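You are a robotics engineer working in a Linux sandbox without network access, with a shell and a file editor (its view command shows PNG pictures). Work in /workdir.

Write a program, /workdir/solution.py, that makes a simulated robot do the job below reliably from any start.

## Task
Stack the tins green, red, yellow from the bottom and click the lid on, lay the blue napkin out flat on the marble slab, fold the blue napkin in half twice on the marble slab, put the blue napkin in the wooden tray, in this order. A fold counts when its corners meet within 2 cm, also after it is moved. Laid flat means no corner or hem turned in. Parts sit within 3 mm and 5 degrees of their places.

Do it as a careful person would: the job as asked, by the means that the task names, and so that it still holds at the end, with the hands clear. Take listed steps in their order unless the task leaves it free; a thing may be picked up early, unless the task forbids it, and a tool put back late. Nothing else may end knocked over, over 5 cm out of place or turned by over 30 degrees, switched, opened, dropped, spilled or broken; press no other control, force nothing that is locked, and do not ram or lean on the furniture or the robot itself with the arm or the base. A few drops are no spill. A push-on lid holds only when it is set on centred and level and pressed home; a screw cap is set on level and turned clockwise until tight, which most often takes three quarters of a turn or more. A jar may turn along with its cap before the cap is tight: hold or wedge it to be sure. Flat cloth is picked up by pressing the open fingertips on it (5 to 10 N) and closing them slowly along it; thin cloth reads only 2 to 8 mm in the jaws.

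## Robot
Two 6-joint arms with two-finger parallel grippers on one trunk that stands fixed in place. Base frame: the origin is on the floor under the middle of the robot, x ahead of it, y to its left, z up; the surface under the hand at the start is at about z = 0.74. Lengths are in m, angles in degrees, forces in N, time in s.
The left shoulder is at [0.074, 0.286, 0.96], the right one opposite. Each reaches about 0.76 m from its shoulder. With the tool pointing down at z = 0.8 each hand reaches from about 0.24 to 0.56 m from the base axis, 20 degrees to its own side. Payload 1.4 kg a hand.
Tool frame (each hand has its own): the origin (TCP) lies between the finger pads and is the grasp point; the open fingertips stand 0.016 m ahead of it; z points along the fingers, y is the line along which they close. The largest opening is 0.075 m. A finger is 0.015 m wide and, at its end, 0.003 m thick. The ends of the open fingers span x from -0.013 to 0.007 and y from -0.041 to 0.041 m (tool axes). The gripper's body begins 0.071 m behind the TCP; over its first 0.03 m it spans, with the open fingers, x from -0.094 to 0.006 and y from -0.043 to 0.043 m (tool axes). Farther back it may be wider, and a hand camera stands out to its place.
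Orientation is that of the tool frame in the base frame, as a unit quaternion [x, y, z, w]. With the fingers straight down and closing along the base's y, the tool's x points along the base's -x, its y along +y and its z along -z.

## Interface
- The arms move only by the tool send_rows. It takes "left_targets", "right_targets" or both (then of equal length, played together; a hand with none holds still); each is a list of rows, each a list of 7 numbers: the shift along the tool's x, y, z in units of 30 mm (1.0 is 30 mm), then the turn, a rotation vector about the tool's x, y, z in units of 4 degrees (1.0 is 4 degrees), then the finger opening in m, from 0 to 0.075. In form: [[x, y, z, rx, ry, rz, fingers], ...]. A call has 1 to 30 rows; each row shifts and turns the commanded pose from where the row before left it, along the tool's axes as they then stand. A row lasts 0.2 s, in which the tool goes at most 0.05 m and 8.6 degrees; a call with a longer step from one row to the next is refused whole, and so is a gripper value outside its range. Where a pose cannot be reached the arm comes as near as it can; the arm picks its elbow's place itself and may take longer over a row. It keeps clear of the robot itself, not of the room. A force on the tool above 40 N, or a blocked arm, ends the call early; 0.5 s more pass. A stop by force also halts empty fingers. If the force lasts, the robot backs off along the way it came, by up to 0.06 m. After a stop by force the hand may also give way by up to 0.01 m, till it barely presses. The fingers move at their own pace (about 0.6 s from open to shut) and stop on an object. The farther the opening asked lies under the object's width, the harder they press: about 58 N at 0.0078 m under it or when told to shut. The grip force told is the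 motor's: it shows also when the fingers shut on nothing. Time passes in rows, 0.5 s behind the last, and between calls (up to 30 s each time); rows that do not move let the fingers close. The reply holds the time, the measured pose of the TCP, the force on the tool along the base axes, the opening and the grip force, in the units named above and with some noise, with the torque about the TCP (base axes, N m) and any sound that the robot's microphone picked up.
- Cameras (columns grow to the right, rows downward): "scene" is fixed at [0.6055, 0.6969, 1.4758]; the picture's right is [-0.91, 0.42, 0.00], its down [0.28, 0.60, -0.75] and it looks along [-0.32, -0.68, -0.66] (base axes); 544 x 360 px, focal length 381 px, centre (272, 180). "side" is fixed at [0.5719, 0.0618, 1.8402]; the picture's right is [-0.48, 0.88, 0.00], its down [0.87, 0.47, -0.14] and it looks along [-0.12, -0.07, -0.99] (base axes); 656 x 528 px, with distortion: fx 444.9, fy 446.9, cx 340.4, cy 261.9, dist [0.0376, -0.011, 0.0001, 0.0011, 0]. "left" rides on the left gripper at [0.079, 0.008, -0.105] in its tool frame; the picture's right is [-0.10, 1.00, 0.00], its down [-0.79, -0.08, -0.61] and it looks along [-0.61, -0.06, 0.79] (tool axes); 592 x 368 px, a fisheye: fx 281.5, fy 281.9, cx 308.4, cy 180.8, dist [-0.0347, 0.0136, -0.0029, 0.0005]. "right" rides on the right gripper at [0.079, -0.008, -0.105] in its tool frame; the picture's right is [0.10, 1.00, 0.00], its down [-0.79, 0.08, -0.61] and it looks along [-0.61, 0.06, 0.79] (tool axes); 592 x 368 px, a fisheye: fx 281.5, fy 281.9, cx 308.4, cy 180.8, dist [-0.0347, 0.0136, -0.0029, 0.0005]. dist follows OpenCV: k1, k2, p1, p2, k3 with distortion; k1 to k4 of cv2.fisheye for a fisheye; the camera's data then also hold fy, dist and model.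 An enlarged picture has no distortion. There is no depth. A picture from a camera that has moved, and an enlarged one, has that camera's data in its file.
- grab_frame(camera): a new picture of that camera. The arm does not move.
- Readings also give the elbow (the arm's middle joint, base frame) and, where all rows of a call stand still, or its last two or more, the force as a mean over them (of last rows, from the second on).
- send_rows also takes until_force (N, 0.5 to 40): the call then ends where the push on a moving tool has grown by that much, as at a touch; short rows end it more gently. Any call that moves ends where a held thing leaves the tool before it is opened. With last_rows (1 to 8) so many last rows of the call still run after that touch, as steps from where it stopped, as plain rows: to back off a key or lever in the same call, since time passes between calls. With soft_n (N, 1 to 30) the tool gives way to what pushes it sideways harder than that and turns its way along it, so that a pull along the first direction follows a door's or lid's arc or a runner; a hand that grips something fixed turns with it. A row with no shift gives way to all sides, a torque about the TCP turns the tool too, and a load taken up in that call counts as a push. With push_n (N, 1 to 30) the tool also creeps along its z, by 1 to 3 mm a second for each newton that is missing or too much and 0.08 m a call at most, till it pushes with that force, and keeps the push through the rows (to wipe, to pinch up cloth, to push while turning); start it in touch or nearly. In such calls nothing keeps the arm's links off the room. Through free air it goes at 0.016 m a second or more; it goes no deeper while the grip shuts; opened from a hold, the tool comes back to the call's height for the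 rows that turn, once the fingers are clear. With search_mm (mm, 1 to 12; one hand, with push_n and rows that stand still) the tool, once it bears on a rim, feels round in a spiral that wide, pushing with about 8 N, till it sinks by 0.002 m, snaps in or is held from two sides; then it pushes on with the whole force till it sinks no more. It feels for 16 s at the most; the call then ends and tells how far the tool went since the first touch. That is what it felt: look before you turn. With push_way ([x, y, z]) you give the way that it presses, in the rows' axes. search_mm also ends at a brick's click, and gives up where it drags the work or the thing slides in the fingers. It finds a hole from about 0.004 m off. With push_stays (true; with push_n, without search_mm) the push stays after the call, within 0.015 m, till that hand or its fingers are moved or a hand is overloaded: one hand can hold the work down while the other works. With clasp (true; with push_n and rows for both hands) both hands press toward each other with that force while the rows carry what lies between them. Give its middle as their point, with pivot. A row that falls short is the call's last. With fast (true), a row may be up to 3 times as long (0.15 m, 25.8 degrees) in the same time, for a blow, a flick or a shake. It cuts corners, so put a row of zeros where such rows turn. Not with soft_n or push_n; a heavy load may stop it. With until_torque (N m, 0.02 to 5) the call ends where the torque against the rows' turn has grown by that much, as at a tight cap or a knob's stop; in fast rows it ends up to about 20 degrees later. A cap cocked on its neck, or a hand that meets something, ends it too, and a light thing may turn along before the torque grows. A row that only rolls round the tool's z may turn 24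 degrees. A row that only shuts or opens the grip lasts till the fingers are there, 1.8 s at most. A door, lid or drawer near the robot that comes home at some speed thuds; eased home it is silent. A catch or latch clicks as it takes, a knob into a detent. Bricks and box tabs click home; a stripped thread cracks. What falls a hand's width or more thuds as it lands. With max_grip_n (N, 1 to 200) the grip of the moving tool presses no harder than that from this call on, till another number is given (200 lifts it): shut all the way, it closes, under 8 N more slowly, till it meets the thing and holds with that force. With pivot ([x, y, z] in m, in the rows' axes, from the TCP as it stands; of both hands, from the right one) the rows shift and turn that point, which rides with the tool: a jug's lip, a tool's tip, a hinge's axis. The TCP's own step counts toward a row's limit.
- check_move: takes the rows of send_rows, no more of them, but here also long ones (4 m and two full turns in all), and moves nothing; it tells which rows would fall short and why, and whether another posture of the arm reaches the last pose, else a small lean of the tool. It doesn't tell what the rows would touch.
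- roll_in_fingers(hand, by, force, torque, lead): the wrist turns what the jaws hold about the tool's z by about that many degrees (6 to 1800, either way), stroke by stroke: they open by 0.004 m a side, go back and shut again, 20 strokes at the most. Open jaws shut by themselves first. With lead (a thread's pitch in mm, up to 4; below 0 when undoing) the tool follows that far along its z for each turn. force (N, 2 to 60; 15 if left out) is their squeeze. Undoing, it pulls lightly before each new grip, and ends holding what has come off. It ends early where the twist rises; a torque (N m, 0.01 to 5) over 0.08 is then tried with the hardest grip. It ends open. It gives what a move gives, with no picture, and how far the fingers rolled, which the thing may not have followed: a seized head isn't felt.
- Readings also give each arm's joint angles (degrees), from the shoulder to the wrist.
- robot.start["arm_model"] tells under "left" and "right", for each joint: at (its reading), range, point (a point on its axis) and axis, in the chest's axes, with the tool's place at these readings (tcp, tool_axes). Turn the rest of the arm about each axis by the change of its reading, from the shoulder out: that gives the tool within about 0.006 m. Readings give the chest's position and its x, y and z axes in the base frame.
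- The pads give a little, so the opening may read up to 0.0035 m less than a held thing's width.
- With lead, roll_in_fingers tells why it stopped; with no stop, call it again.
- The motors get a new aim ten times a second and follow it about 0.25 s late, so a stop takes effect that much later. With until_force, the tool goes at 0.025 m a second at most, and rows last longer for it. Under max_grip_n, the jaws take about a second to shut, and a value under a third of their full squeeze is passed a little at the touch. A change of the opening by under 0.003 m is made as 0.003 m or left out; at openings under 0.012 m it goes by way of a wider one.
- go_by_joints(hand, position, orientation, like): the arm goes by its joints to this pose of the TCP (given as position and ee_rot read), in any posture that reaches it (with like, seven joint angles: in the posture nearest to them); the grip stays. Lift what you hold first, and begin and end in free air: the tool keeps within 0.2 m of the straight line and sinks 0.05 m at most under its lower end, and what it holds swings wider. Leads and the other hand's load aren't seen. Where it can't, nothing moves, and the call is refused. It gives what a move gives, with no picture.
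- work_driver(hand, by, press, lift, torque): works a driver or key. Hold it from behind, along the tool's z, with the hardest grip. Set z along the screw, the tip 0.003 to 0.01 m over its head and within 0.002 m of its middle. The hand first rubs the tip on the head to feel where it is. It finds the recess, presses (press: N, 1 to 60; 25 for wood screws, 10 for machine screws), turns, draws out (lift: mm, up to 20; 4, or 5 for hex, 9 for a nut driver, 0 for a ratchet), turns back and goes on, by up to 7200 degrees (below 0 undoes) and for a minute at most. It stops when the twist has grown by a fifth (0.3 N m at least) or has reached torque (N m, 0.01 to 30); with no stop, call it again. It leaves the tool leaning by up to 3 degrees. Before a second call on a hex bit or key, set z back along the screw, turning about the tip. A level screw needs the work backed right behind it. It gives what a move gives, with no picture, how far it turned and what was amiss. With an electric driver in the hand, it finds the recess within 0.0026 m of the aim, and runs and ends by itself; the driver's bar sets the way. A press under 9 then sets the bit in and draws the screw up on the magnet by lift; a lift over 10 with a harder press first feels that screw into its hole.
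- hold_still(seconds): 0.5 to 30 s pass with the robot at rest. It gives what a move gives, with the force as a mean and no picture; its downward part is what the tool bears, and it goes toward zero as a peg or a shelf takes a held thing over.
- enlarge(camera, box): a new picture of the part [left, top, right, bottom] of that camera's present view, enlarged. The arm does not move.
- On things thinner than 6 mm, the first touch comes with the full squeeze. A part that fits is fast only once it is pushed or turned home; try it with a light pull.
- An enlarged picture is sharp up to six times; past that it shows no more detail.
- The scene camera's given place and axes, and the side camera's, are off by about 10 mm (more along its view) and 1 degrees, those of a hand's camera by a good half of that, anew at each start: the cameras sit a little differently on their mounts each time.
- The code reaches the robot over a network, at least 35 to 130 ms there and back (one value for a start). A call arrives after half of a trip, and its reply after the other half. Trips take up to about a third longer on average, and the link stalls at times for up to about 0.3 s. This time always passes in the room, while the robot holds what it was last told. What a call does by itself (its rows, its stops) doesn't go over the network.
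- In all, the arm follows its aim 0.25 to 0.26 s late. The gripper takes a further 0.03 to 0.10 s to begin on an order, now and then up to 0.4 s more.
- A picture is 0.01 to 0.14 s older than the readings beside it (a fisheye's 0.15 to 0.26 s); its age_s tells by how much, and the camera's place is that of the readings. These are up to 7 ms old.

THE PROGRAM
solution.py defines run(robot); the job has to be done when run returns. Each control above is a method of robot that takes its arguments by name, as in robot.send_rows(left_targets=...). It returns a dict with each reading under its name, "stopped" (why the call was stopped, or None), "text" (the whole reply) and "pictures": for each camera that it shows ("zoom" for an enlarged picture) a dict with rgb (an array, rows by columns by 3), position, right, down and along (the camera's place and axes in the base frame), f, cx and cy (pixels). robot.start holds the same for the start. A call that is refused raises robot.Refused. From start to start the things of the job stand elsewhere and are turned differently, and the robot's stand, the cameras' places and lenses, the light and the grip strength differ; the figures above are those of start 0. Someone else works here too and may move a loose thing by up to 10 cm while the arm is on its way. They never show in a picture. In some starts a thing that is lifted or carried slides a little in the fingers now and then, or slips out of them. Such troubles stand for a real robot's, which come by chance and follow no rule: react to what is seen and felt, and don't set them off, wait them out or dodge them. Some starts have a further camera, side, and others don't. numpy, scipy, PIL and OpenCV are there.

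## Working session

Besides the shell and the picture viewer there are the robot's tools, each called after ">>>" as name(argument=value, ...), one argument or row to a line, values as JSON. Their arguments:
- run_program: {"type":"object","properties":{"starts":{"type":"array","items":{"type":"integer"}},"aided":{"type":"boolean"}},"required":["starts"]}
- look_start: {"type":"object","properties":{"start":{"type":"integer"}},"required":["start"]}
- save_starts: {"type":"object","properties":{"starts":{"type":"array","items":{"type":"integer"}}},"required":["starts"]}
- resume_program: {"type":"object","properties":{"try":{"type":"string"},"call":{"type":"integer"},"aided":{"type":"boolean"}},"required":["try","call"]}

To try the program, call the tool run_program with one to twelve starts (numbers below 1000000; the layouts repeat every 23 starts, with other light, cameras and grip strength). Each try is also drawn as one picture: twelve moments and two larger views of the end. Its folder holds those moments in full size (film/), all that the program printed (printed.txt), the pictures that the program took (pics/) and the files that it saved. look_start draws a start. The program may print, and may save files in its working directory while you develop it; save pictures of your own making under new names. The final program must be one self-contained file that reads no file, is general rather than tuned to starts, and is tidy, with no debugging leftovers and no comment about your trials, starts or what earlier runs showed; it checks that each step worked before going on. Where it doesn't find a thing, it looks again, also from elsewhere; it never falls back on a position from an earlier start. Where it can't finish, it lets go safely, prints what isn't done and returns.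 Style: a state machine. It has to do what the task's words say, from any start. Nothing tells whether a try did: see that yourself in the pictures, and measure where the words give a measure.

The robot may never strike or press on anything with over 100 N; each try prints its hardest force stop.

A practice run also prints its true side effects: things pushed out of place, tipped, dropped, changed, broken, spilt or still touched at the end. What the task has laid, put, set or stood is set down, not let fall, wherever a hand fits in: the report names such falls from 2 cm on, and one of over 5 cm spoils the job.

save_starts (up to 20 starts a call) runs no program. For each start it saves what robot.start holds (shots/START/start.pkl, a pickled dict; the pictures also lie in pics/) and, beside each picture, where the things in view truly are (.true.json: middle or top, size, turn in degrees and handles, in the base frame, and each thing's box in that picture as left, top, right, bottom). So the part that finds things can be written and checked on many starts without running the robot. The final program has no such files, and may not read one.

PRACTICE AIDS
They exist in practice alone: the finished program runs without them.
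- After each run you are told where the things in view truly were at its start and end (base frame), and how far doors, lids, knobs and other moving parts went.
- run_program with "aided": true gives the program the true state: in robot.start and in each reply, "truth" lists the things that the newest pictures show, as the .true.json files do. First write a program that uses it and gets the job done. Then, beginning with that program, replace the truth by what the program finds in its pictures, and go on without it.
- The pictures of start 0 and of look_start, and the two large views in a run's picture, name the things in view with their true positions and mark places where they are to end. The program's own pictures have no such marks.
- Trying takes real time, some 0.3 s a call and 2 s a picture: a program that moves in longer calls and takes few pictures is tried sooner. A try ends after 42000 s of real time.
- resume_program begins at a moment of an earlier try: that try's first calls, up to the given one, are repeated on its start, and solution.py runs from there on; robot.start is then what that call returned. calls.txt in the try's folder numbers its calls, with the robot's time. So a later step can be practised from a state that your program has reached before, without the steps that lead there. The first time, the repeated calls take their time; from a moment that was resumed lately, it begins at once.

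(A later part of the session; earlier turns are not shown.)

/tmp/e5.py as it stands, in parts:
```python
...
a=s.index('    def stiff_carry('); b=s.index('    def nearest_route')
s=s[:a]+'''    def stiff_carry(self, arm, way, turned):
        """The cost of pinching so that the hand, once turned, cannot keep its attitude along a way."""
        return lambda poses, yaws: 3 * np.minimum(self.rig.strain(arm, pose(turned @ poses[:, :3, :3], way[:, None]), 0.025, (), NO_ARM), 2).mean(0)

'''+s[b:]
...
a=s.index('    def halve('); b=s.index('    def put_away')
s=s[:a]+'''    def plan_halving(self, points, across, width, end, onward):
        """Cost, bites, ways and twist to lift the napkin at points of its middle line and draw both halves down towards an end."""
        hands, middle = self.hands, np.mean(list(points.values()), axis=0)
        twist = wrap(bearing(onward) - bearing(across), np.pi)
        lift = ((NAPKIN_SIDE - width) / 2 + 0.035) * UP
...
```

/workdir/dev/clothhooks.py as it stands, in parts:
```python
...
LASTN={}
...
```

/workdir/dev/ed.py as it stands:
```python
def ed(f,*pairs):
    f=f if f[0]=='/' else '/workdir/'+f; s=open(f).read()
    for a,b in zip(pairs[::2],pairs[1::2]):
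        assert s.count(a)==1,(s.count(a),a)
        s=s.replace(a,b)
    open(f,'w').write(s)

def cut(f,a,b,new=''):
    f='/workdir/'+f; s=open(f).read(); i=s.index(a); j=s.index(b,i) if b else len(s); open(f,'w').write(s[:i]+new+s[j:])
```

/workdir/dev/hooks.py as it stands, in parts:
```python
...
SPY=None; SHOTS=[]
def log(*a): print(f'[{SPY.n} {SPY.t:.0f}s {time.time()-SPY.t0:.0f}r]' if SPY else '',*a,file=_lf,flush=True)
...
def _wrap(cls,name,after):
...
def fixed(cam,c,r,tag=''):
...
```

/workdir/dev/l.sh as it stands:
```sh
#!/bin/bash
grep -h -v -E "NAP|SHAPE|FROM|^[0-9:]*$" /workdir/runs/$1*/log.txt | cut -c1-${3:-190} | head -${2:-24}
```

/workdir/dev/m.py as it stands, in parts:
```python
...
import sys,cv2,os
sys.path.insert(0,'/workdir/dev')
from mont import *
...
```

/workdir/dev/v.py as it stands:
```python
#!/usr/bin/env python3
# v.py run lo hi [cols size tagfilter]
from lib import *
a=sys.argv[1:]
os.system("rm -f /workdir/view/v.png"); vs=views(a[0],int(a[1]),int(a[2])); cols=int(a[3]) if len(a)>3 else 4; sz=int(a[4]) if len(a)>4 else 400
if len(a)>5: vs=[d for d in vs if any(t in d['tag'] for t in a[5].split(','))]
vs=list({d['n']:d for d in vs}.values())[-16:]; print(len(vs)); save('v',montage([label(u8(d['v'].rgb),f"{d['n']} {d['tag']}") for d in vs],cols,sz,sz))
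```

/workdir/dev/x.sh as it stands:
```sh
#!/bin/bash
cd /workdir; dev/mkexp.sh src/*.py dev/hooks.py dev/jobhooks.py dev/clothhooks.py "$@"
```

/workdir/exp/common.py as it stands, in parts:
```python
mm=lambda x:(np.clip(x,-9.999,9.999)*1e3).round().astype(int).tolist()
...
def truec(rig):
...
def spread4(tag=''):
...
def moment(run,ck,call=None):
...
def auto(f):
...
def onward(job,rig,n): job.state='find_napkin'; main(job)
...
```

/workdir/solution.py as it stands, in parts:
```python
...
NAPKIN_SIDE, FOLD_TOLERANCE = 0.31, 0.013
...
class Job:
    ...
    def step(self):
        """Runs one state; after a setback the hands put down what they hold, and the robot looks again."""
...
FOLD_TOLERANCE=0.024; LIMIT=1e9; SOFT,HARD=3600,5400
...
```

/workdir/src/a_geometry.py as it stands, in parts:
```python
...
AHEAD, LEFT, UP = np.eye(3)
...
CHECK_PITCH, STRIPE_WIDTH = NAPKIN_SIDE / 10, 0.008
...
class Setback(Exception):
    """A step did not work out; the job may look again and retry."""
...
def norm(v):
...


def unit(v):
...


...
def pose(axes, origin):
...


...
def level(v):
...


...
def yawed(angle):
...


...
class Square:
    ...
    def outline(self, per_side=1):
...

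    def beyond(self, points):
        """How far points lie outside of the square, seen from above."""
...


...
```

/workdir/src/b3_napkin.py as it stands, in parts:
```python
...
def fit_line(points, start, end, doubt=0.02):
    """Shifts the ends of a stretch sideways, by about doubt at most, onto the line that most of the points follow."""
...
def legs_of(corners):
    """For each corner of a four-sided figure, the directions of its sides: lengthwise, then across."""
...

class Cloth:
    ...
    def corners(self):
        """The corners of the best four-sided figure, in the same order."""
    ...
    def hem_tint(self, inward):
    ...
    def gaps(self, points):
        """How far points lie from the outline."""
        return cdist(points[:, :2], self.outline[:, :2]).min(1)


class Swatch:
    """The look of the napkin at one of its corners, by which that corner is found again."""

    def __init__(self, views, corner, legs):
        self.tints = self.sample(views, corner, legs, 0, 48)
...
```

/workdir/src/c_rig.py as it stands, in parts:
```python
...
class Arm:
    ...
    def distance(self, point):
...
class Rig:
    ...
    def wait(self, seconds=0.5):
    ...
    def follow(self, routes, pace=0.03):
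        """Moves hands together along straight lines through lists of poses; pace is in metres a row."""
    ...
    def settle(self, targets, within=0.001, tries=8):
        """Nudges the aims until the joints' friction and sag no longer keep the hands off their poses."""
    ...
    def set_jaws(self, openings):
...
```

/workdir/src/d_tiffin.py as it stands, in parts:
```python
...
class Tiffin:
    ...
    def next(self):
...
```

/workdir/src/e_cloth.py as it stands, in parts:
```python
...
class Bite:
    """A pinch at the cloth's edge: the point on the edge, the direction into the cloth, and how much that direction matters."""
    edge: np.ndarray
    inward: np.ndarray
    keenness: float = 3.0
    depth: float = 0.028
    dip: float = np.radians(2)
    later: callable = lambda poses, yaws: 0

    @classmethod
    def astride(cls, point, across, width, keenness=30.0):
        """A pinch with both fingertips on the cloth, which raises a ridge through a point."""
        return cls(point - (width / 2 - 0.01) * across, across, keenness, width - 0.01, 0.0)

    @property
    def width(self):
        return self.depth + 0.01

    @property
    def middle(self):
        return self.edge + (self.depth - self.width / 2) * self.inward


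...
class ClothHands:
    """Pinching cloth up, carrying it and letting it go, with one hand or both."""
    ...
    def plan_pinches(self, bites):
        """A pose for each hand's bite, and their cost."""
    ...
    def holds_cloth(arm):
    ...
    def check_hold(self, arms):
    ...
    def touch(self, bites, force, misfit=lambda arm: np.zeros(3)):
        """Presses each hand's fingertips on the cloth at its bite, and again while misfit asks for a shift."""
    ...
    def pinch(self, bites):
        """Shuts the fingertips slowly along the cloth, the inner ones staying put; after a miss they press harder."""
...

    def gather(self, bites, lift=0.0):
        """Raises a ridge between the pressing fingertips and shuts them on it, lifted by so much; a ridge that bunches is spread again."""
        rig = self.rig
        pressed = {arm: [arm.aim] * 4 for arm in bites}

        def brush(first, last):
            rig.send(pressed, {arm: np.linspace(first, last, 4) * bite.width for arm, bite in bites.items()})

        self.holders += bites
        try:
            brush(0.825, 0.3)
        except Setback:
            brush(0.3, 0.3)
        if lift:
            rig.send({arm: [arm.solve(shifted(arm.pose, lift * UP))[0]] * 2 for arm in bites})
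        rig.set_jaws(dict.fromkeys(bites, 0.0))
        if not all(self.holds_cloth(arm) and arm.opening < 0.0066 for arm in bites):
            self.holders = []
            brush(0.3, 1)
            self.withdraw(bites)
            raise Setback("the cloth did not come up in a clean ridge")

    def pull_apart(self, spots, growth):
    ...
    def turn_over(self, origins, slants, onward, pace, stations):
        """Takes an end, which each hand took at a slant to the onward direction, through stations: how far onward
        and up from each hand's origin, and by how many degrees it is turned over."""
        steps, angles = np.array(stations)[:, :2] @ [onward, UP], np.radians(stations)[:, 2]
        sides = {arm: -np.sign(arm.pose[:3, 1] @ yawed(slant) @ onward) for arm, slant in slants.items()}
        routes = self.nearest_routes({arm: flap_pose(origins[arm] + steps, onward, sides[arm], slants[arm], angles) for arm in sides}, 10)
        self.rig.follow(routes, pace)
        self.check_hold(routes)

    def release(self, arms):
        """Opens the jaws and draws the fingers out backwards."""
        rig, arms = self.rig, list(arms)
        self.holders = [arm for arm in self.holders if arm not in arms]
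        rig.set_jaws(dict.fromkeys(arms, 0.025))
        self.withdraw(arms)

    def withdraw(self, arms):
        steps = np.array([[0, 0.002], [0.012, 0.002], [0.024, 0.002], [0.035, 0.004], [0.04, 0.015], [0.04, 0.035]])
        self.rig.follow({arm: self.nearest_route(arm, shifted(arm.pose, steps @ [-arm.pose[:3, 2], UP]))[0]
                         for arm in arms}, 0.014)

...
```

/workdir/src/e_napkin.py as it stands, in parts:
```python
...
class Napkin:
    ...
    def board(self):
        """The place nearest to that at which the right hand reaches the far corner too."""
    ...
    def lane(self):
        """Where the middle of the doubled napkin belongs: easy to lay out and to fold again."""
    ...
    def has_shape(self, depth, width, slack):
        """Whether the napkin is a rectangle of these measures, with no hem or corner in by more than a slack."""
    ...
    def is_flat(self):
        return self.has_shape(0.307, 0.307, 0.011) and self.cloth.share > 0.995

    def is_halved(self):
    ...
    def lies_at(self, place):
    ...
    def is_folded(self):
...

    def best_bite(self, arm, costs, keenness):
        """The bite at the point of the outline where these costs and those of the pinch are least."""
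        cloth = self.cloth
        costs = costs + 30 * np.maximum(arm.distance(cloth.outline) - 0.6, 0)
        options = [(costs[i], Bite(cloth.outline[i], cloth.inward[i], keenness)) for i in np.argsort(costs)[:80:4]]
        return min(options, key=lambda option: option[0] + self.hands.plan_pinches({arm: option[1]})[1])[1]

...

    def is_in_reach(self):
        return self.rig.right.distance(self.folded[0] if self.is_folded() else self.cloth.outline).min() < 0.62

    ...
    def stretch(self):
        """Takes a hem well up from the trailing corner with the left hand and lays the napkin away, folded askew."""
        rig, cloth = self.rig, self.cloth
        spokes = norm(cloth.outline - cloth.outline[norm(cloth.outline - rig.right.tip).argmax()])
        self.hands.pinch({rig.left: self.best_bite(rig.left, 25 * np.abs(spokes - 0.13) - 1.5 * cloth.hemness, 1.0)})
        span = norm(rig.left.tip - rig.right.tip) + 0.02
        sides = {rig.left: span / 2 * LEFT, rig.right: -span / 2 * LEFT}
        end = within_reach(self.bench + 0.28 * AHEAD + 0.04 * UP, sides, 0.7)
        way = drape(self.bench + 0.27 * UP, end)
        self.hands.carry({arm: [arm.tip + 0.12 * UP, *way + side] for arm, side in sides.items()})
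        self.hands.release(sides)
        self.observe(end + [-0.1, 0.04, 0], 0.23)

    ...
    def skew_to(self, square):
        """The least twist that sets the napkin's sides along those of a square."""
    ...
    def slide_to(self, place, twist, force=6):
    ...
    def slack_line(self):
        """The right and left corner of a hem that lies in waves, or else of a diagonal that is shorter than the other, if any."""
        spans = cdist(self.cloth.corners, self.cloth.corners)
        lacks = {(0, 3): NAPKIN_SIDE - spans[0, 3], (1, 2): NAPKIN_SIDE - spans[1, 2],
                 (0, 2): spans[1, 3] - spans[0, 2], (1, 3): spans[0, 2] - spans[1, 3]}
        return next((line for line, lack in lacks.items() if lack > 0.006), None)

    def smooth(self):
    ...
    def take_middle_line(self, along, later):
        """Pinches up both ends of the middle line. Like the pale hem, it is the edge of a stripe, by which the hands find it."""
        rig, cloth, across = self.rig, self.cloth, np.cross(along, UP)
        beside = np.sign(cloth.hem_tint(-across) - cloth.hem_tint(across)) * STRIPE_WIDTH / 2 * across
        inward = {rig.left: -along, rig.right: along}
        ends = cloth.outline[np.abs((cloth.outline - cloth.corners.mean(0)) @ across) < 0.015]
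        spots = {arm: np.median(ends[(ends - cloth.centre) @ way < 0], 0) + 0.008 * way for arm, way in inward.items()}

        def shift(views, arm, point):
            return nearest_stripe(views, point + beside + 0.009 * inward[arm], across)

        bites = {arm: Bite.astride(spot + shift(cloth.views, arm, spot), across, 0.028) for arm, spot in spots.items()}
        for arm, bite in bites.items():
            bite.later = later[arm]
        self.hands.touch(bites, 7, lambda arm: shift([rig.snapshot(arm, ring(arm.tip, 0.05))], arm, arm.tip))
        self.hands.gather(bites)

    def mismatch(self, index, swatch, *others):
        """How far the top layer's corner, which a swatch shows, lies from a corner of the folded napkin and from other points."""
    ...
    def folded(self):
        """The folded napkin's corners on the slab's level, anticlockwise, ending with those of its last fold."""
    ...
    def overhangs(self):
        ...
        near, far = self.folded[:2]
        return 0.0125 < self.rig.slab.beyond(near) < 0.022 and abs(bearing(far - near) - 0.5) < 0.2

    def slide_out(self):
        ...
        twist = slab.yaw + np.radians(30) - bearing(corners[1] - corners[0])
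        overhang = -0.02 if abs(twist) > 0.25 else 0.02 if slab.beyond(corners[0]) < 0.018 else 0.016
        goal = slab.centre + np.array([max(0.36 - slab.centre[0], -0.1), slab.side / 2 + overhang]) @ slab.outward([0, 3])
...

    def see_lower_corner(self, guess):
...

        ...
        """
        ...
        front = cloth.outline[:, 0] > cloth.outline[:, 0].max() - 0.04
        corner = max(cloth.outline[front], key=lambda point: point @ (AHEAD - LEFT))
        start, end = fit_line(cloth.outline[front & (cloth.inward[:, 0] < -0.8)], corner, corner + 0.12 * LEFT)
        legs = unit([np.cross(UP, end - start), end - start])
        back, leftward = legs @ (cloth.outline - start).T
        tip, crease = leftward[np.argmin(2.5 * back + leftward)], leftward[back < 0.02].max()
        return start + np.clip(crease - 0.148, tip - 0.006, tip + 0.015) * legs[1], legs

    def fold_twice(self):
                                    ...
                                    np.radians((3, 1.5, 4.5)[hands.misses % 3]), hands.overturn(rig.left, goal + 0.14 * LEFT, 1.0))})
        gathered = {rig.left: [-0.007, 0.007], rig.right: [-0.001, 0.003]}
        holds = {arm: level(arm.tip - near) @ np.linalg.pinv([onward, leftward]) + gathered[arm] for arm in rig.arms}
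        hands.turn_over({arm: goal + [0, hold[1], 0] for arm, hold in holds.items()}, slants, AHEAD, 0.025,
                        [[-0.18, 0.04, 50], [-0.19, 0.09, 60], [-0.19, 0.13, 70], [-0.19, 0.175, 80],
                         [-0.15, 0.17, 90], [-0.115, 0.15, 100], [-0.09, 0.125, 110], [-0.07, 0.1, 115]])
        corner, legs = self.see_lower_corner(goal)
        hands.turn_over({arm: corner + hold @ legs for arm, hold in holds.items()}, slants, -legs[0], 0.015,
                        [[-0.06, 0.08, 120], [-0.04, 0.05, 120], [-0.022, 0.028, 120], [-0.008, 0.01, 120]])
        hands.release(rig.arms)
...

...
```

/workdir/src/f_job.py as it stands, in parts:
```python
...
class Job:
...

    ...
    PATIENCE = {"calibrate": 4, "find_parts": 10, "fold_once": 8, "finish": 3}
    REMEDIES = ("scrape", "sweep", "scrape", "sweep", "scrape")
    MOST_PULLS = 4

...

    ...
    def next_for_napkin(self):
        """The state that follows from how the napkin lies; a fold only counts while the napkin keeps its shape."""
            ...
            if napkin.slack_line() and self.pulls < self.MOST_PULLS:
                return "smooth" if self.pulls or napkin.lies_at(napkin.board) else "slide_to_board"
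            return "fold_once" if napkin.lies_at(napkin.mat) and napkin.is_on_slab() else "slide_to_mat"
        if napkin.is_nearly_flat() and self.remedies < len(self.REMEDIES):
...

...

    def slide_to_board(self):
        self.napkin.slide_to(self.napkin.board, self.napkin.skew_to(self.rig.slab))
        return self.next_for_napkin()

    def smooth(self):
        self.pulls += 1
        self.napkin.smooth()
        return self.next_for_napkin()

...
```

```bash
cd /workdir/dev && cat > /tmp/e1.py <<'E'
import sys; sys.path.insert(0,'/workdir/dev')
from ed import *
N='src/e_napkin.py'
cut(N,'    @property\n    def board(self):','    @property\n    def lane(self):')
ed(N,'''        corner = max(cloth.outline[front], key=lambda point: point @ (AHEAD - LEFT))
        start, end = fit_line(cloth.outline[front & (cloth.inward[:, 0] < -0.8)], corner, corner + 0.12 * LEFT)
''','''        crease_end = max(cloth.outline[front], key=lambda point: point @ (AHEAD + LEFT))
        start, end = fit_line(cloth.outline[front & (cloth.inward[:, 0] < -0.8)], crease_end - 0.12 * LEFT, crease_end)
''','''        tip, crease = leftward[np.argmin(2.5 * back + leftward)], leftward[back < 0.02].max()
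        return start + np.clip(crease - 0.148, tip - 0.006, tip + 0.015) * legs[1], legs
''','''        return start + (leftward[back < 0.035].max(initial=0.08) - 0.145) * legs[1], legs
''','''                         [-0.15, 0.17, 90], [-0.115, 0.15, 100], [-0.09, 0.125, 110], [-0.07, 0.1, 115]])''',
'''                         [-0.175, 0.148, 85], [-0.145, 0.142, 92], [-0.118, 0.125, 100], [-0.095, 0.105, 110], [-0.08, 0.09, 115]])''',
'''[[-0.06, 0.08, 120], [-0.04, 0.05, 120], [-0.022, 0.028, 120], [-0.008, 0.01, 120]])''',
'''[[-0.052, 0.066, 120], [-0.036, 0.045, 120], [-0.02, 0.026, 120], [-0.006, 0.01, 120]])''',
'''        beside = np.sign(cloth.hem_tint(-across) - cloth.hem_tint(across)) * STRIPE_WIDTH / 2 * across
''','''        beside = (np.sign(cloth.hem_tint(-across) - cloth.hem_tint(across)) * STRIPE_WIDTH / 2 - 0.0025) * across
''',
'return 0.0125 < self.rig.slab.beyond(near) < 0.022 and','return 0.015 < self.rig.slab.beyond(near) < 0.0225 and',
'else 0.02 if slab.beyond(corners[0]) < 0.018 else 0.016','else 0.021 if slab.beyond(corners[0]) < 0.019 else 0.017',
'''        return self.has_shape(0.307, 0.307, 0.011) and self.cloth.share > 0.995
''','''        return self.has_shape(0.307, 0.307, 0.011) and self.cloth.share > 0.995 and self.cloth.has_sharp_corners()
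''')
cut(N,'    def best_bite(self','    def is_in_reach(self)','''    def take_hem(self, arm, costs, keenness):
        """Pinches the outline where these costs and those of the pinch are least, and elsewhere while it catches several layers."""
        cloth, hands = self.cloth, self.hands
        costs = costs + 30 * np.maximum(arm.distance(cloth.outline) - 0.6, 0)
        for thickest in (0.0028, 0.0028, np.inf):
            options = [(costs[i], Bite(cloth.outline[i], cloth.inward[i], keenness)) for i in np.argsort(costs)[:80:4]]
            bite = min(options, key=lambda option: option[0] + hands.plan_pinches({arm: option[1]})[1])[1]
            hands.pinch({arm: bite})
            if arm.opening < thickest:
                break
            hands.release([arm])
            costs = costs + 4 * (norm(cloth.outline - bite.edge) < 0.055)

    def take_corner(self, arm, peel=False):
        """Takes a hem beside what looks most like a free corner; to peel, and of a folded napkin, the top layer alone."""
        cloth = self.cloth
        if self.is_folded():
            return self.take_top_layer(arm, self.folded[0], unit(legs_of(self.folded)[0].sum(0)))
        if peel:
            best = np.argmax(cloth.cornerness - 10 * np.maximum(arm.distance(cloth.outline) - 0.6, 0))
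            return self.take_top_layer(arm, cloth.outline[best], cloth.inward[best])
        merits = 3 * cloth.cornerness + 8 * norm(cloth.outline - cloth.centre)
        tips = merits == ndimage.maximum_filter1d(merits, 21, mode="wrap")
        merits = merits[tips] + self.rig.random.normal(0, 0.3, tips.sum())
        costs = (50 * np.abs(cdist(cloth.outline, cloth.outline[tips]) - 0.03) - merits).min(1)
        return self.take_hem(arm, costs - cloth.hemness, 0.7)

    def take_top_layer(self, arm, corner, inward):
        """Takes a ridge near a corner by its crest, higher up each time that a lower layer comes with it."""
        for lift, thickest in (0.009, 0.002), (0.012, 0.002), (0.014, 0.0023), (0.01, 0.0066):
            across = yawed(self.rig.random.choice([-1, 1]) * np.pi / 4) @ inward
            bites = {arm: Bite.astride(corner + self.rig.random.uniform(0.05, 0.062) * inward, across, 0.042, 3.0)}
            self.hands.touch(bites, 6)
            if self.hands.gather(bites, lift, thickest):
                return
        raise Setback("the top layer did not come up")

''')
ed(N,'''        self.hands.pinch({rig.left: self.best_bite(rig.left, 25 * np.abs(spokes - 0.13) - 1.5 * cloth.hemness, 1.0)})
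''','''        self.take_hem(rig.left, 25 * np.abs(spokes - 0.13) - 1.5 * cloth.hemness, 1.0)
''','''        self.hands.gather(bites)

''','''        if not self.hands.gather(bites):
            raise Setback("the middle line did not come up in a clean ridge")

''','''        spans = cdist(self.cloth.corners, self.cloth.corners)
''','''        rig, corners = self.rig, self.cloth.corners
        spans = cdist(corners, corners)
''','''        return next((line for line, lack in lacks.items() if lack > 0.006), None)
''','''        return next(((right, left) for (right, left), lack in lacks.items()
                     if lack > 0.006 and max(rig.right.distance(corners[right]), rig.left.distance(corners[left])) < 0.68), None)
''')
C='src/e_cloth.py'
ed(C,'''    def gather(self, bites, lift=0.0):
        """Raises a ridge between the pressing fingertips and shuts them on it, lifted by so much; a ridge that bunches is spread again."""
''','''    def gather(self, bites, lift=0.0, thickest=0.0066):
        """Raises a ridge between the pressing fingertips and shuts them on it, lifted by so much; returns whether they hold it.

        A ridge that is too thick is spread again.
        """
''','''        if not all(self.holds_cloth(arm) and arm.opening < 0.0066 for arm in bites):
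            self.holders = []
            brush(0.3, 1)
            self.withdraw(bites)
            raise Setback("the cloth did not come up in a clean ridge")
''','''        if not all(self.holds_cloth(arm) and arm.opening < thickest for arm in bites):
            self.holders = []
            brush(0.3, 1)
            self.withdraw(bites)
        return bool(self.holders)
''')
ed('src/b3_napkin.py','''        return cdist(points[:, :2], self.outline[:, :2]).min(1)
''','''        return cdist(points[:, :2], self.outline[:, :2]).min(1)

    def has_sharp_corners(self):
        """Whether no tip is turned in; the one where the pale hems cross looks like marble, and so may seem blunt."""
        palest = np.argmin([sum(map(self.hem_tint, legs)) for legs in legs_of(self.corners)])
        return np.delete(self.gaps(self.corners), palest).max() < 0.0058
''')
J='src/f_job.py'
ed(J,'''                return "smooth" if self.pulls or napkin.lies_at(napkin.board) else "slide_to_board"
''','''                return "smooth"
''','''    def slide_to_board(self):
        self.napkin.slide_to(self.napkin.board, self.napkin.skew_to(self.rig.slab))
        return self.next_for_napkin()

''','','''        self.pulls += 1
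        self.napkin.smooth()
''','''        if self.napkin.slack_line():
            self.pulls += 1
            self.napkin.smooth()
''','("scrape", "sweep", "scrape", "sweep", "scrape")','("scrape", "sweep", "scrape", "smooth", "sweep", "scrape", "sweep")')
E
python3 /tmp/e1.py; cat kin.py | head -20; grep -n "_gather\|def _gn" -A2 clothhooks.py
```

```text
from lib import *
mm=lambda x:(np.array(x)*1e3).round().astype(int).tolist()
desc=lambda p:f"{np.degrees(bearing(-(turn_onto(p[:3, 2], -UP) @ p[:3, 0]))):.0f}/{p[:2,2].round(1)}"
import lib
for k in 'log close_up checkpoint fixed relc'.split(): setattr(lib,k,lambda *a,**k:None)
lib.PP=dict(slant=0.85,a=0.021,b=0.021,d=0.03,bite=0.0115,x=0.46,z=0.013); lib.mm=mm; lib.truec=lambda r:np.zeros((4,3)); lib.JOB=[None]
def _send(rig,tracks,jaws=None):
    for a,t in tracks.items():
        a.aim=a.angles=np.array(t[-1]); a.jaw=np.ravel((jaws or {}).get(a,a.jaw))[-1]; a.opening=max(a.jaw,0.002)
Rig.send=_send
class FC:
    def __init__(s,c): s.corners=s.box=c; s.centre=c.mean(0); s.share=norm(c[1]-c[0])*norm(c[2]-c[1])/0.31**2
def rect(c,d,w,yaw): return FC(c+np.array([[-d,-w,0],[d,-w,0],[d,w,0],[-d,w,0]])/2@yawed(yaw).T)
def setup(s):
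    rig,T=fake(s); n=Napkin(rig); t=T.get('wooden tray',dict(centre=rig.slab.centre+[0.1,0.32,0],yaw=0)); rig.tray=Square(at_height(t['centre'],0.762),np.radians(wrap(t['yaw'] if 'yaw' in t else t['turn'],90)),TRAY_SIDE)
    for a in rig.arms: a.angles=a.aim=a.solve(rig.rest_pose(a))[0]
    n.observe=lambda *a:None; n.find_corner=lambda *a:0; n.swatches=[0]*4
    return rig,n,n.hands
38:_gather=ClothHands.gather
39:def _gn(h,bites,*a):
40:    try: _gather(h,bites,*a)
41-    finally: log('  drawn',[(a.name,round(a.opening*1e3,1),mm(a.tip-b.middle),desc(a.pose)) for a,b in bites.items()])
42-ClothHands.gather=_gn
```

```bash
cd /workdir && sed -i 's/    try: _gather(h,bites,\*a)/    try: return _gather(h,bites,*a)/' dev/clothhooks.py && cat > exp/k.py <<'E'
moment('212_start53',525)
STOP=('draw_out','lay_flat','fetch','line_up'); FOLD_TOLERANCE=0.025; MAXV=5
def f(job,rig,n):
    job.visits.clear(); job.pulls=4; onward(job,rig,n)
    job.state='draw_out'; job.step(); job.step()
auto(f)
E
dev/x.sh exp/common.py exp/k.py; python3 -m pyflakes solution.py 2>/dev/null | head
```

```text
(no output)
```

>>> resume_program(
  try="212_start53",
  call=525,
  aided=true,
)

```text
start 53: the program ran to its end; ended at 1177 s after 206 calls; force stops 0; side effects: none; picture: runs/222_start53/film.png
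truly, at the start (base frame, m): green tiffin tin middle [0.336, 0.523, 0.763], turned 39.0 degrees; red tiffin tin middle [0.386, 0.044, 0.763], turned -122.0 degrees; yellow tiffin tin middle [0.346, 0.654, 0.763], turned -77.0 degrees; tiffin lid middle [0.442, -0.085, 0.754], turned 172.0 degrees; blue napkin middle [0.638, 0.003, 0.763], its own corners [[0.634, 0.024, 0.741], [0.712, -0.054, 0.741], [0.673, 0.046, 0.741], [0.528, 0.056, 0.742]], 17% lying open; marble slab top [0.46, 0.29, 0.75], turned -90.0 degrees; lunch tray top [0.53, 0.602, 0.745], turned -90.0 degrees; wooden tray middle [0.53, 0.602, 0.751], turned -90.0 degrees
truly, at the end (base frame, m): green tiffin tin middle [0.337, 0.524, 0.763], turned 39.0 degrees; red tiffin tin middle [0.337, 0.525, 0.803], turned -51.0 degrees; yellow tiffin tin middle [0.337, 0.525, 0.843], turned -74.0 degrees; tiffin lid middle [0.337, 0.525, 0.874], turned -116.0 degrees; blue napkin middle [0.567, 0.188, 0.755], its own corners [[0.505, 0.249, 0.751], [0.58, 0.334, 0.751], [0.4, 0.142, 0.758], [0.615, 0.005, 0.741]], 53% lying open; marble slab top [0.46, 0.29, 0.75], turned -90.0 degrees; lunch tray top [0.53, 0.602, 0.745], turned -90.0 degrees
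```

```bash
cd /workdir; dev/l.sh 222 80 170 | grep -v "stripe"; cd dev; python3 f2.py 222 0 1
```

```text
[531 858s 6r]   seen search 1 share 1.04 hem [0.318] open 0.97
[531 858s 6r] STATE -> fold_once
[531 858s 6r] NOTE flat sides [305, 312, 312, 312] [307, 312, 317, 317] diag [434, 443] [439, 447] z [7, 1, 1, 1] top 10 open 0.97 share 1.04 at [-17, -27] 1
[556 894s 108r]   shut [1.5, 2.0]
[556 894s 108r]   drawn [('left', 1.5, [-11, 5, 3], 'yaw -90 z [-0.    0.39 -0.92]'), ('right', 2.0, [-2, 2, 3], 'yaw 90 z [ 0.    0.49 -0.87]')]
[564 908s 171r]   release at [1.5, 2.0]
[576 926s 194r]   seen fold_once 2 share 0.53 hem [0.312] open 0.49
[580 930s 198r]   swatch shift [-2, 1] fit 0.9 true-found [[-3, 0, -1], [-11, 1, -1]]
[584 935s 203r]   swatch shift [2, -1] fit 0.91 true-found [[-8, 4, 3], [-4, 2, 3]]
[584 935s 203r]   RESULT fold_once 2.0
[584 935s 203r] NOTE result left [4, -2, 0] right [8, -1, 0] top 20 est 2 sides [158, 313, 148, 313]
[584 935s 203r] STATE -> slide_out
[586 935s 203r] SPREAD fold_once [4, 8] [[467, 427, 5], [471, 425, 5], [469, 111, 1], [461, 112, 1]] top 20
[611 964s 264r]   seen slide_to 4 share 0.52 hem [0.313] open 0.5
[617 974s 272r] NOTE overhang est -5 0.67 true [-4, -11] z [1, 1]
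[617 974s 272r] STATE -> slide_out
[636 1004s 326r]   seen slide_to 2 share 0.52 hem [0.157] open 0.5
[642 1014s 334r] NOTE overhang est 18 0.52 true [16, 11] z [-5, -2]
[642 1014s 334r] STATE -> fold_twice
[651 1032s 377r]   shut [1.5]
[651 1032s 377r] NOTE in hand 18 [[-5, 0, -4], [-8, 1, -5]] 0.0015 [3, 17, 7]
[662 1046s 443r]   drawn [('left', 2.2, [25, -14, 2], 'yaw -110 z [ 0.07 -0.05 -1.  ]')]
[665 1052s 477r] NOTE lower [7, 33, 0] [[0, -2, 5], [2, 3, 4]] [-176.   94.]
[667 1055s 495r]   release at [2.2, 1.5]
[675 1069s 521r]   seen fold_twice 1 share 0.27 hem [0.165] open 0.26
[679 1073s 524r]   swatch shift [-8, 18] fit 0.82 true-found [[7, -12, 0], [5, -17, 0], [-3, -4, 18], [-3, 4, 16]]
[679 1073s 524r]   RESULT fold_twice 19.0
[683 1078s 529r] STATE -> line_up
[684 1078s 530r] SPREAD fold_twice [5, 22, 25, 24, 28, 8] [[473, 201, 2], [471, 196, 2], [463, 209, 20], [463, 217, 18]] top 22
[695 1097s 582r]   shut [2.0]
[697 1107s 650r]   drawn [('right', 41.5, [-17, -20, 62], 'yaw 42 z [ 0.49  0.43 -0.75]')]
[707 1119s 694r]   shut [1.5]
[707 1119s 694r]   drawn [('right', 1.5, [7, 5, 18], 'yaw 64 z [ 0.3   0.59 -0.75]')]
[714 1137s 781r]   seen draw_out 1 share 0.36 hem [0.169] open 0.51
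[714 1137s 781r] STATE -> stretch
[721 1151s 828r]   drawn [('left', 1.8, [12, -13, 0], 'yaw -127 z [ 0.03 -0.03 -1.  ]')]
[723 1163s 883r]   release at [1.8, 1.5]
[731 1177s 900r]   seen stretch 1 share 0.59 hem [0.211] open 0.53
[731 1177s 900r] STATE -> lay_flat
[731 1177s 900r] END
1
```

View /workdir/view/v.png

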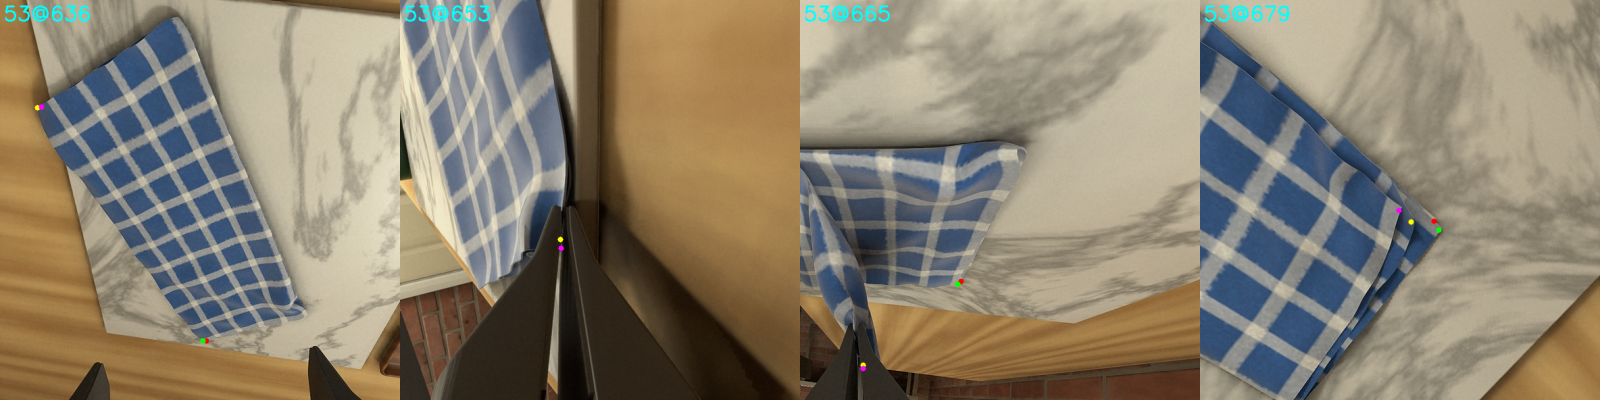

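```bash
cd /workdir; head -3 runs/222_start53/log.txt; ls -la --time-style=full-iso runs/222_start53 | head; ls runs/222_start53/v
```

```text
20:16:56
[527 853s 1r] FROM ('212_start53', 525, 525)
[531 858s 6r]   seen search 1 share 1.04 hem [0.318] open 0.97
total 1848
drwxr-xr-x   7 agent agent    4096 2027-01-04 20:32:25.919217082 +0000 .
drwxr-xr-x 316 agent agent   12288 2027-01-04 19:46:09.871084369 +0000 ..
-rw-r--r--   1 agent agent   16001 1970-01-01 00:00:00.000000000 +0000 calls.txt
drwxr-xr-x   2 agent agent    4096 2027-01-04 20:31:55.683215636 +0000 ck
drwxr-xr-x   2 agent agent    4096 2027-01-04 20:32:25.899217081 +0000 film
-rw-r--r--   1 agent agent 1645557 1970-01-01 00:00:00.000000000 +0000 film.png
-rw-r--r--   1 agent agent    4156 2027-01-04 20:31:55.687415619 +0000 log.txt
drwxr-xr-x   2 agent agent    4096 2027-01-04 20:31:55.675215636 +0000 n
drwxr-xr-x   2 agent agent    4096 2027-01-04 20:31:55.452880370 +0000 pics
0531.pkl
0544.pkl
0546.pkl
0552.pkl
0554.pkl
0558.pkl
0560.pkl
0572.pkl
0576.pkl
0580.pkl
0584.pkl
0586.pkl
0599.pkl
0603.pkl
0607.pkl
0611.pkl
0617.pkl
0632.pkl
0636.pkl
0642.pkl
0653.pkl
0665.pkl
0666.pkl
0675.pkl
0679.pkl
0683.pkl
0684.pkl
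0714.pkl
0731.pkl
```

```bash
cd /workdir && grep -E "in hand|SPREAD (fold_twice|put_away|line_up)|REL" runs/1[7-9]*/log.txt runs/2*/log.txt | sed -e 's/runs\///; s/\/log.txt:\[[^]]*\]//' | cut -c1-200 | tail -50
```

```text
189_start15 SPREAD fold_twice [7, 6] [[599, 119, 1], [596, 113, 0], [289, 68, -9], [290, 74, -9]] top 12
189_start15 NOTE in hand [[-20, 56, 27], [-23, 54, 31]] 0.0304 [19, -15, 52]
189_start15 SPREAD fold_twice [7, 6] [[599, 119, 1], [596, 113, 0], [289, 68, -9], [290, 74, -9]] top 12
189_start15 NOTE in hand [[-16, 57, 27], [-18, 54, 32]] 0.0297 [16, -12, 54]
189_start15 SPREAD fold_twice [7, 6] [[599, 119, 1], [596, 113, 0], [289, 68, -9], [290, 74, -9]] top 12
189_start15 NOTE in hand [[-18, 58, 28], [-21, 55, 33]] 0.0301 [17, -13, 54]
189_start15 SPREAD fold_twice [7, 6] [[599, 119, 1], [596, 113, 0], [289, 68, -9], [290, 74, -9]] top 12
189_start15 NOTE in hand [[-17, 57, 28], [-19, 54, 33]] 0.0301 [17, -16, 54]
189_start15 SPREAD fold_twice [7, 6] [[599, 119, 1], [596, 113, 0], [289, 68, -9], [290, 74, -9]] top 12
189_start15 NOTE in hand [[-16, 58, 28], [-19, 55, 32]] 0.0301 [15, -12, 54]
189_start15 SPREAD fold_twice [7, 6] [[599, 119, 1], [596, 113, 0], [289, 68, -9], [290, 74, -9]] top 12
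189_start15 NOTE in hand [[-16, 61, 26], [-18, 59, 31]] 0.0304 [16, -8, 57]
189_start15 SPREAD fold_twice [7, 6] [[599, 119, 1], [596, 113, 0], [289, 68, -9], [290, 74, -9]] top 12
189_start15 NOTE in hand [[-19, 58, 29], [-21, 55, 34]] 0.0304 [17, -14, 55]
189_start15 SPREAD fold_twice [7, 6] [[599, 119, 1], [596, 113, 0], [289, 68, -9], [290, 74, -9]] top 12
189_start15 NOTE in hand [[-16, 59, 27], [-18, 56, 32]] 0.0304 [15, -12, 55]
189_start15 SPREAD fold_twice [7, 6] [[599, 119, 1], [596, 113, 0], [289, 68, -9], [290, 74, -9]] top 12
189_start15 NOTE in hand [[-20, 57, 28], [-23, 55, 33]] 0.0301 [18, -14, 54]
189_start15 SPREAD fold_twice [7, 6] [[599, 119, 1], [596, 113, 0], [289, 68, -9], [290, 74, -9]] top 12
189_start15 NOTE in hand [[-18, 58, 28], [-21, 55, 33]] 0.0301 [16, -13, 54]
189_start15 SPREAD fold_twice [7, 6] [[599, 119, 1], [596, 113, 0], [289, 68, -9], [290, 74, -9]] top 12
189_start15 NOTE in hand [[-14, 58, 29], [-17, 56, 34]] 0.0304 [14, -12, 55]
189_start15 SPREAD fold_twice [7, 6] [[599, 119, 1], [596, 113, 0], [289, 68, -9], [290, 74, -9]] top 12
190_start15 NOTE in hand [[-18, -1, -6], [-15, 29, -10]] 0.0018 [20, 23, 12]
190_start15 REL down [[3, 5, 1], [0, 0, 1], [-16, 32, 35], [-136, 158, 14]] max3 209 max2 208 ref [461, 130] top 39
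190_start15 SPREAD fold_twice [6, 21, 24] [[463, 133, 1], [459, 128, 1], [467, 142, 19], [323, 286, 14]] top 32
192_start15 NOTE in hand [[12, 0, -17], [10, 1, -22]] 0.0021 [14, 22, 10]
192_start15 REL down [[2, 5, 1], [0, 0, 1], [-64, 4, 42], [-65, 9, 39]] max3 78 max2 67 ref [474, 175] top 42
192_start15 SPREAD fold_twice [6, 24, 28, 28, 27, 25] [[475, 176, 1], [472, 171, 1], [478, 193, 18], [458, 178, 23]] top 26
193_start15 NOTE in hand [[-3, -1, -11], [-1, -2, -16]] 0.0018 [2, 16, 5]
193_start15 REL down [[3, 5, 1], [0, 0, 1], [-23, -4, 29], [-24, 3, 27]] max3 39 max2 28 ref [487, 200] top 29
193_start15 SPREAD fold_twice [5, 8, 9, 8, 8, 12] [[489, 202, 1], [487, 197, 1], [495, 197, 2], [485, 199, 8]] top 18
194_start15 SPREAD fold_twice [6, 5] [[621, 251, -9], [620, 245, -9], [355, 87, 2], [354, 92, 1]] top 12
196_start15 NOTE in hand [[-4, -2, -11], [-2, -2, -17]] 0.0018 [4, 17, 6]
196_start15 SPREAD fold_twice [4, 10, 9, 8, 7, 8] [[476, 192, 1], [474, 188, 1], [479, 182, 1], [475, 185, 7]] top 18
196_start15 SPREAD line_up [5, 11, 10, 9, 7, 6] [[405, 279, 1], [401, 282, 1], [394, 277, 1], [396, 280, 6]] top 16
196_start15 SPREAD put_away [4, 10, 12, 6, 8, 7] [[399, 523, -4], [395, 525, -4], [389, 524, -3], [391, 529, 2]] top 11
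198_start15 NOTE in hand left [11, 2, 1] 0.0014 [30, -21, 8]
198_start15 NOTE in hand right [-4, 3, -1] 0.0018 [24, 24, 0]
217_start53 SPREAD fold_twice [5, 9] [[626, 255, 3], [623, 251, 4], [367, 96, -9], [370, 104, -10]] top 11
217_start53 NOTE in hand 23 [[-7, -1, 0], [-6, 15, 7]] 0.0018 [5, 16, 7]
217_start53 SPREAD fold_twice [7, 23, 18] [[466, 182, 1], [460, 179, 1], [453, 170, 15], [327, 258, 38]] top 38
217_start53 SPREAD line_up [7, 24, 19] [[470, 262, 1], [466, 268, 1], [457, 275, 16], [524, 410, 34]] top 34
217_start53 SPREAD put_away [8, 21, 17] [[432, 474, 6], [431, 482, 8], [424, 483, 23], [514, 648, 11]] top 33
219_start53 NOTE in hand 13 [[-6, 0, -5], [-4, 0, -9]] 0.0015 [6, 15, 6]
219_start53 SPREAD fold_twice [3, 23, 15, 21, 13, 9] [[470, 192, 1], [468, 190, 1], [465, 173, 13], [464, 181, 10]] top 20
219_start53 SPREAD line_up [3, 22, 14, 20, 12, 9] [[466, 274, 1], [464, 276, 1], [447, 277, 12], [455, 279, 9]] top 20
219_start53 SPREAD put_away [3, 22, 18, 20, 16, 8] [[465, 518, -4], [463, 520, -4], [446, 520, 6], [451, 526, 4]] top 14
222_start53 NOTE in hand 18 [[-5, 0, -4], [-8, 1, -5]] 0.0015 [3, 17, 7]
222_start53 SPREAD fold_twice [5, 22, 25, 24, 28, 8] [[473, 201, 2], [471, 196, 2], [463, 209, 20], [463, 217, 18]] top 22
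```

```bash
cd /workdir/dev && python3 v.py 222 642 684 4 450
```

```text
8
```

View /workdir/view/v.png

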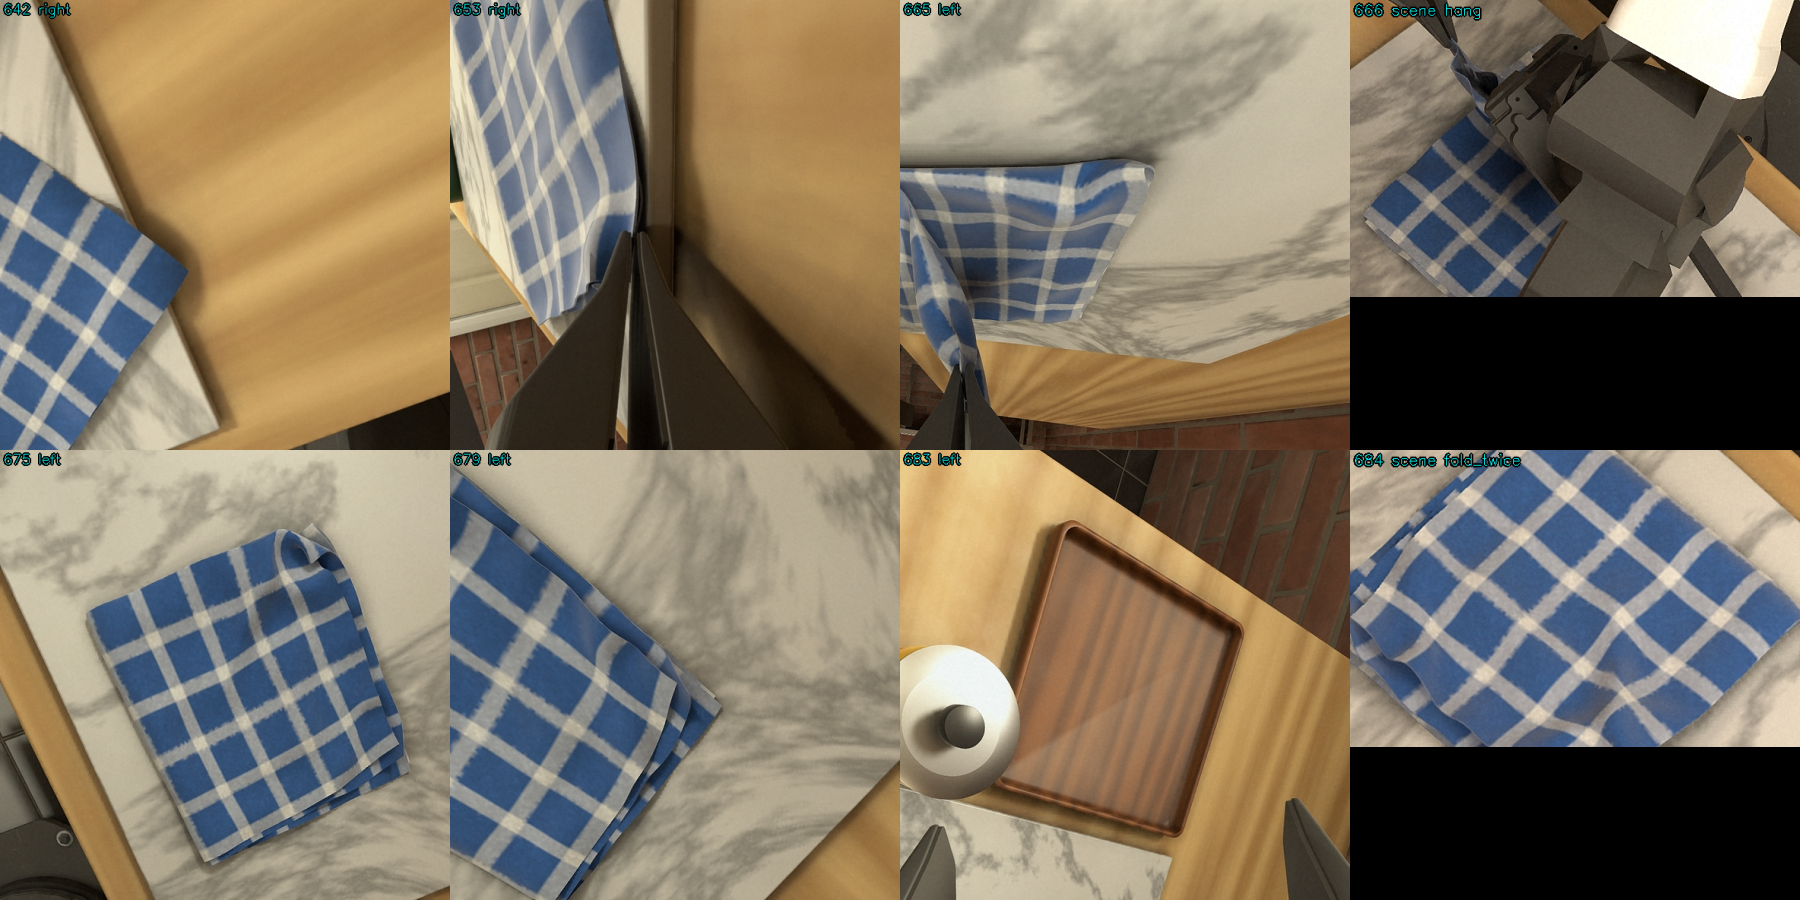

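```bash
cd /workdir/dev && cat > /tmp/e2.py <<'E'
import sys; sys.path.insert(0,'/workdir/dev')
from ed import *
N='src/e_napkin.py'; C='src/e_cloth.py'
ed(N,'''        gathered = {rig.left: [-0.007, 0.007], rig.right: [-0.001, 0.003]}
        holds = {arm: level(arm.tip - near) @ np.linalg.pinv([onward, leftward]) + gathered[arm] for arm in rig.arms}
''','''        gathered = {rig.left: [-0.007, 0.005], rig.right: [-0.004, -0.005]}
        holds = {arm: level(arm.tip - near) @ np.linalg.pinv([onward, leftward]) + gathered[arm] for arm in rig.arms}
''','''[-0.02, 0.026, 120], [-0.006, 0.01, 120]])
        hands.release(rig.arms)
''','''[-0.02, 0.026, 120], [-0.004, 0.009, 120]])
        hands.wipe_off(rig.arms)
''')
ed(C,'''        self.rig.follow(routes, pace)
        self.check_hold(routes)
''','''        self.rig.follow(routes, pace)
        self.rig.settle({arm: route[-1] for arm, route in routes.items()}, 0.002, 2)
        self.check_hold(routes)

    def wipe_off(self, arms):
        """Opens the jaws a little and draws the slanting fingers out on their level, which lays the end that they held flat."""
        self.holders = []
        self.rig.set_jaws(dict.fromkeys(arms, 0.012))
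        self.withdraw(arms, lambda back: unit(level(back)))
''','''    def withdraw(self, arms):''','''    def withdraw(self, arms, bend=lambda back: back):''','steps @ [-arm.pose[:3, 2], UP]','steps @ [bend(-arm.pose[:3, 2]), UP]')
E
python3 /tmp/e2.py; cd ..; cat >> exp/common.py <<'E'
_wo=ClothHands.wipe_off
def _wo2(h,arms):
    rig=h.rig; fixed('scene',rig.right.tip,0.05,'laid'); r=LASTN['low']
    if 'blue napkin' in SPY.truth: log('NOTE laid tips',[mm(a.tip-r) for a in arms],rig.right.pose[:3,2].round(2),'corners',mm(truec(rig)-r),[round(a.opening*1e3,1) for a in arms])
    _wo(h,arms); fixed('scene',r,0.05,'wiped')
    if 'blue napkin' in SPY.truth: log('NOTE wiped',mm(truec(rig)-r))
ClothHands.wipe_off=_wo2
_wrap(Napkin,'see_lower_corner',lambda n,r,g:LASTN.update(low=r[0]))
E
cat > exp/k.py <<'E'
moment('222_start53',642)
def f(job,rig,n):
    job.step(); spread4('f2'); fixed('scene',n.cloth.centre,0.1,'f2')
    c=n.folded[0]; inward=unit(legs_of(n.folded)[0].sum(0)); arm=rig.right
    n.hands.touch({arm:Bite.astride(c+0.025*inward,inward,0.012,0.3)},10); rig.wait(1.5); n.hands.withdraw([arm]); fixed('scene',c,0.05,'pat'); spread4('pat')
auto(f)
E
dev/x.sh exp/common.py exp/k.py
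```

```text
(no output)
```

>>> resume_program(
  try="222_start53",
  call=642,
  aided=true,
)

```text
start 53: the program ran to its end; ended at 1097 s after 55 calls; force stops 0; side effects: none; picture: runs/223_start53/film.png
truly, at the start (base frame, m): green tiffin tin middle [0.336, 0.523, 0.763], turned 39.0 degrees; red tiffin tin middle [0.386, 0.044, 0.763], turned -122.0 degrees; yellow tiffin tin middle [0.346, 0.654, 0.763], turned -77.0 degrees; tiffin lid middle [0.442, -0.085, 0.754], turned 172.0 degrees; blue napkin middle [0.638, 0.003, 0.763], its own corners [[0.634, 0.024, 0.741], [0.712, -0.054, 0.741], [0.673, 0.046, 0.741], [0.528, 0.056, 0.742]], 17% lying open; marble slab top [0.46, 0.29, 0.75], turned -90.0 degrees; lunch tray top [0.53, 0.602, 0.745], turned -90.0 degrees; wooden tray middle [0.53, 0.602, 0.751], turned -90.0 degrees
truly, at the end (base frame, m): green tiffin tin middle [0.337, 0.524, 0.763], turned 39.0 degrees; red tiffin tin middle [0.337, 0.525, 0.803], turned -51.0 degrees; yellow tiffin tin middle [0.337, 0.525, 0.843], turned -74.0 degrees; tiffin lid middle [0.337, 0.525, 0.874], turned -116.0 degrees; blue napkin middle [0.401, 0.233, 0.753], its own corners [[0.467, 0.157, 0.752], [0.466, 0.153, 0.754], [0.457, 0.137, 0.76], [0.453, 0.147, 0.759]], 27% lying open; marble slab top [0.46, 0.29, 0.75], turned -90.0 degrees; lunch tray top [0.53, 0.602, 0.745], turned -90.0 degrees; wooden tray middle [0.53, 0.602, 0.751], turned -90.0 degrees
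```

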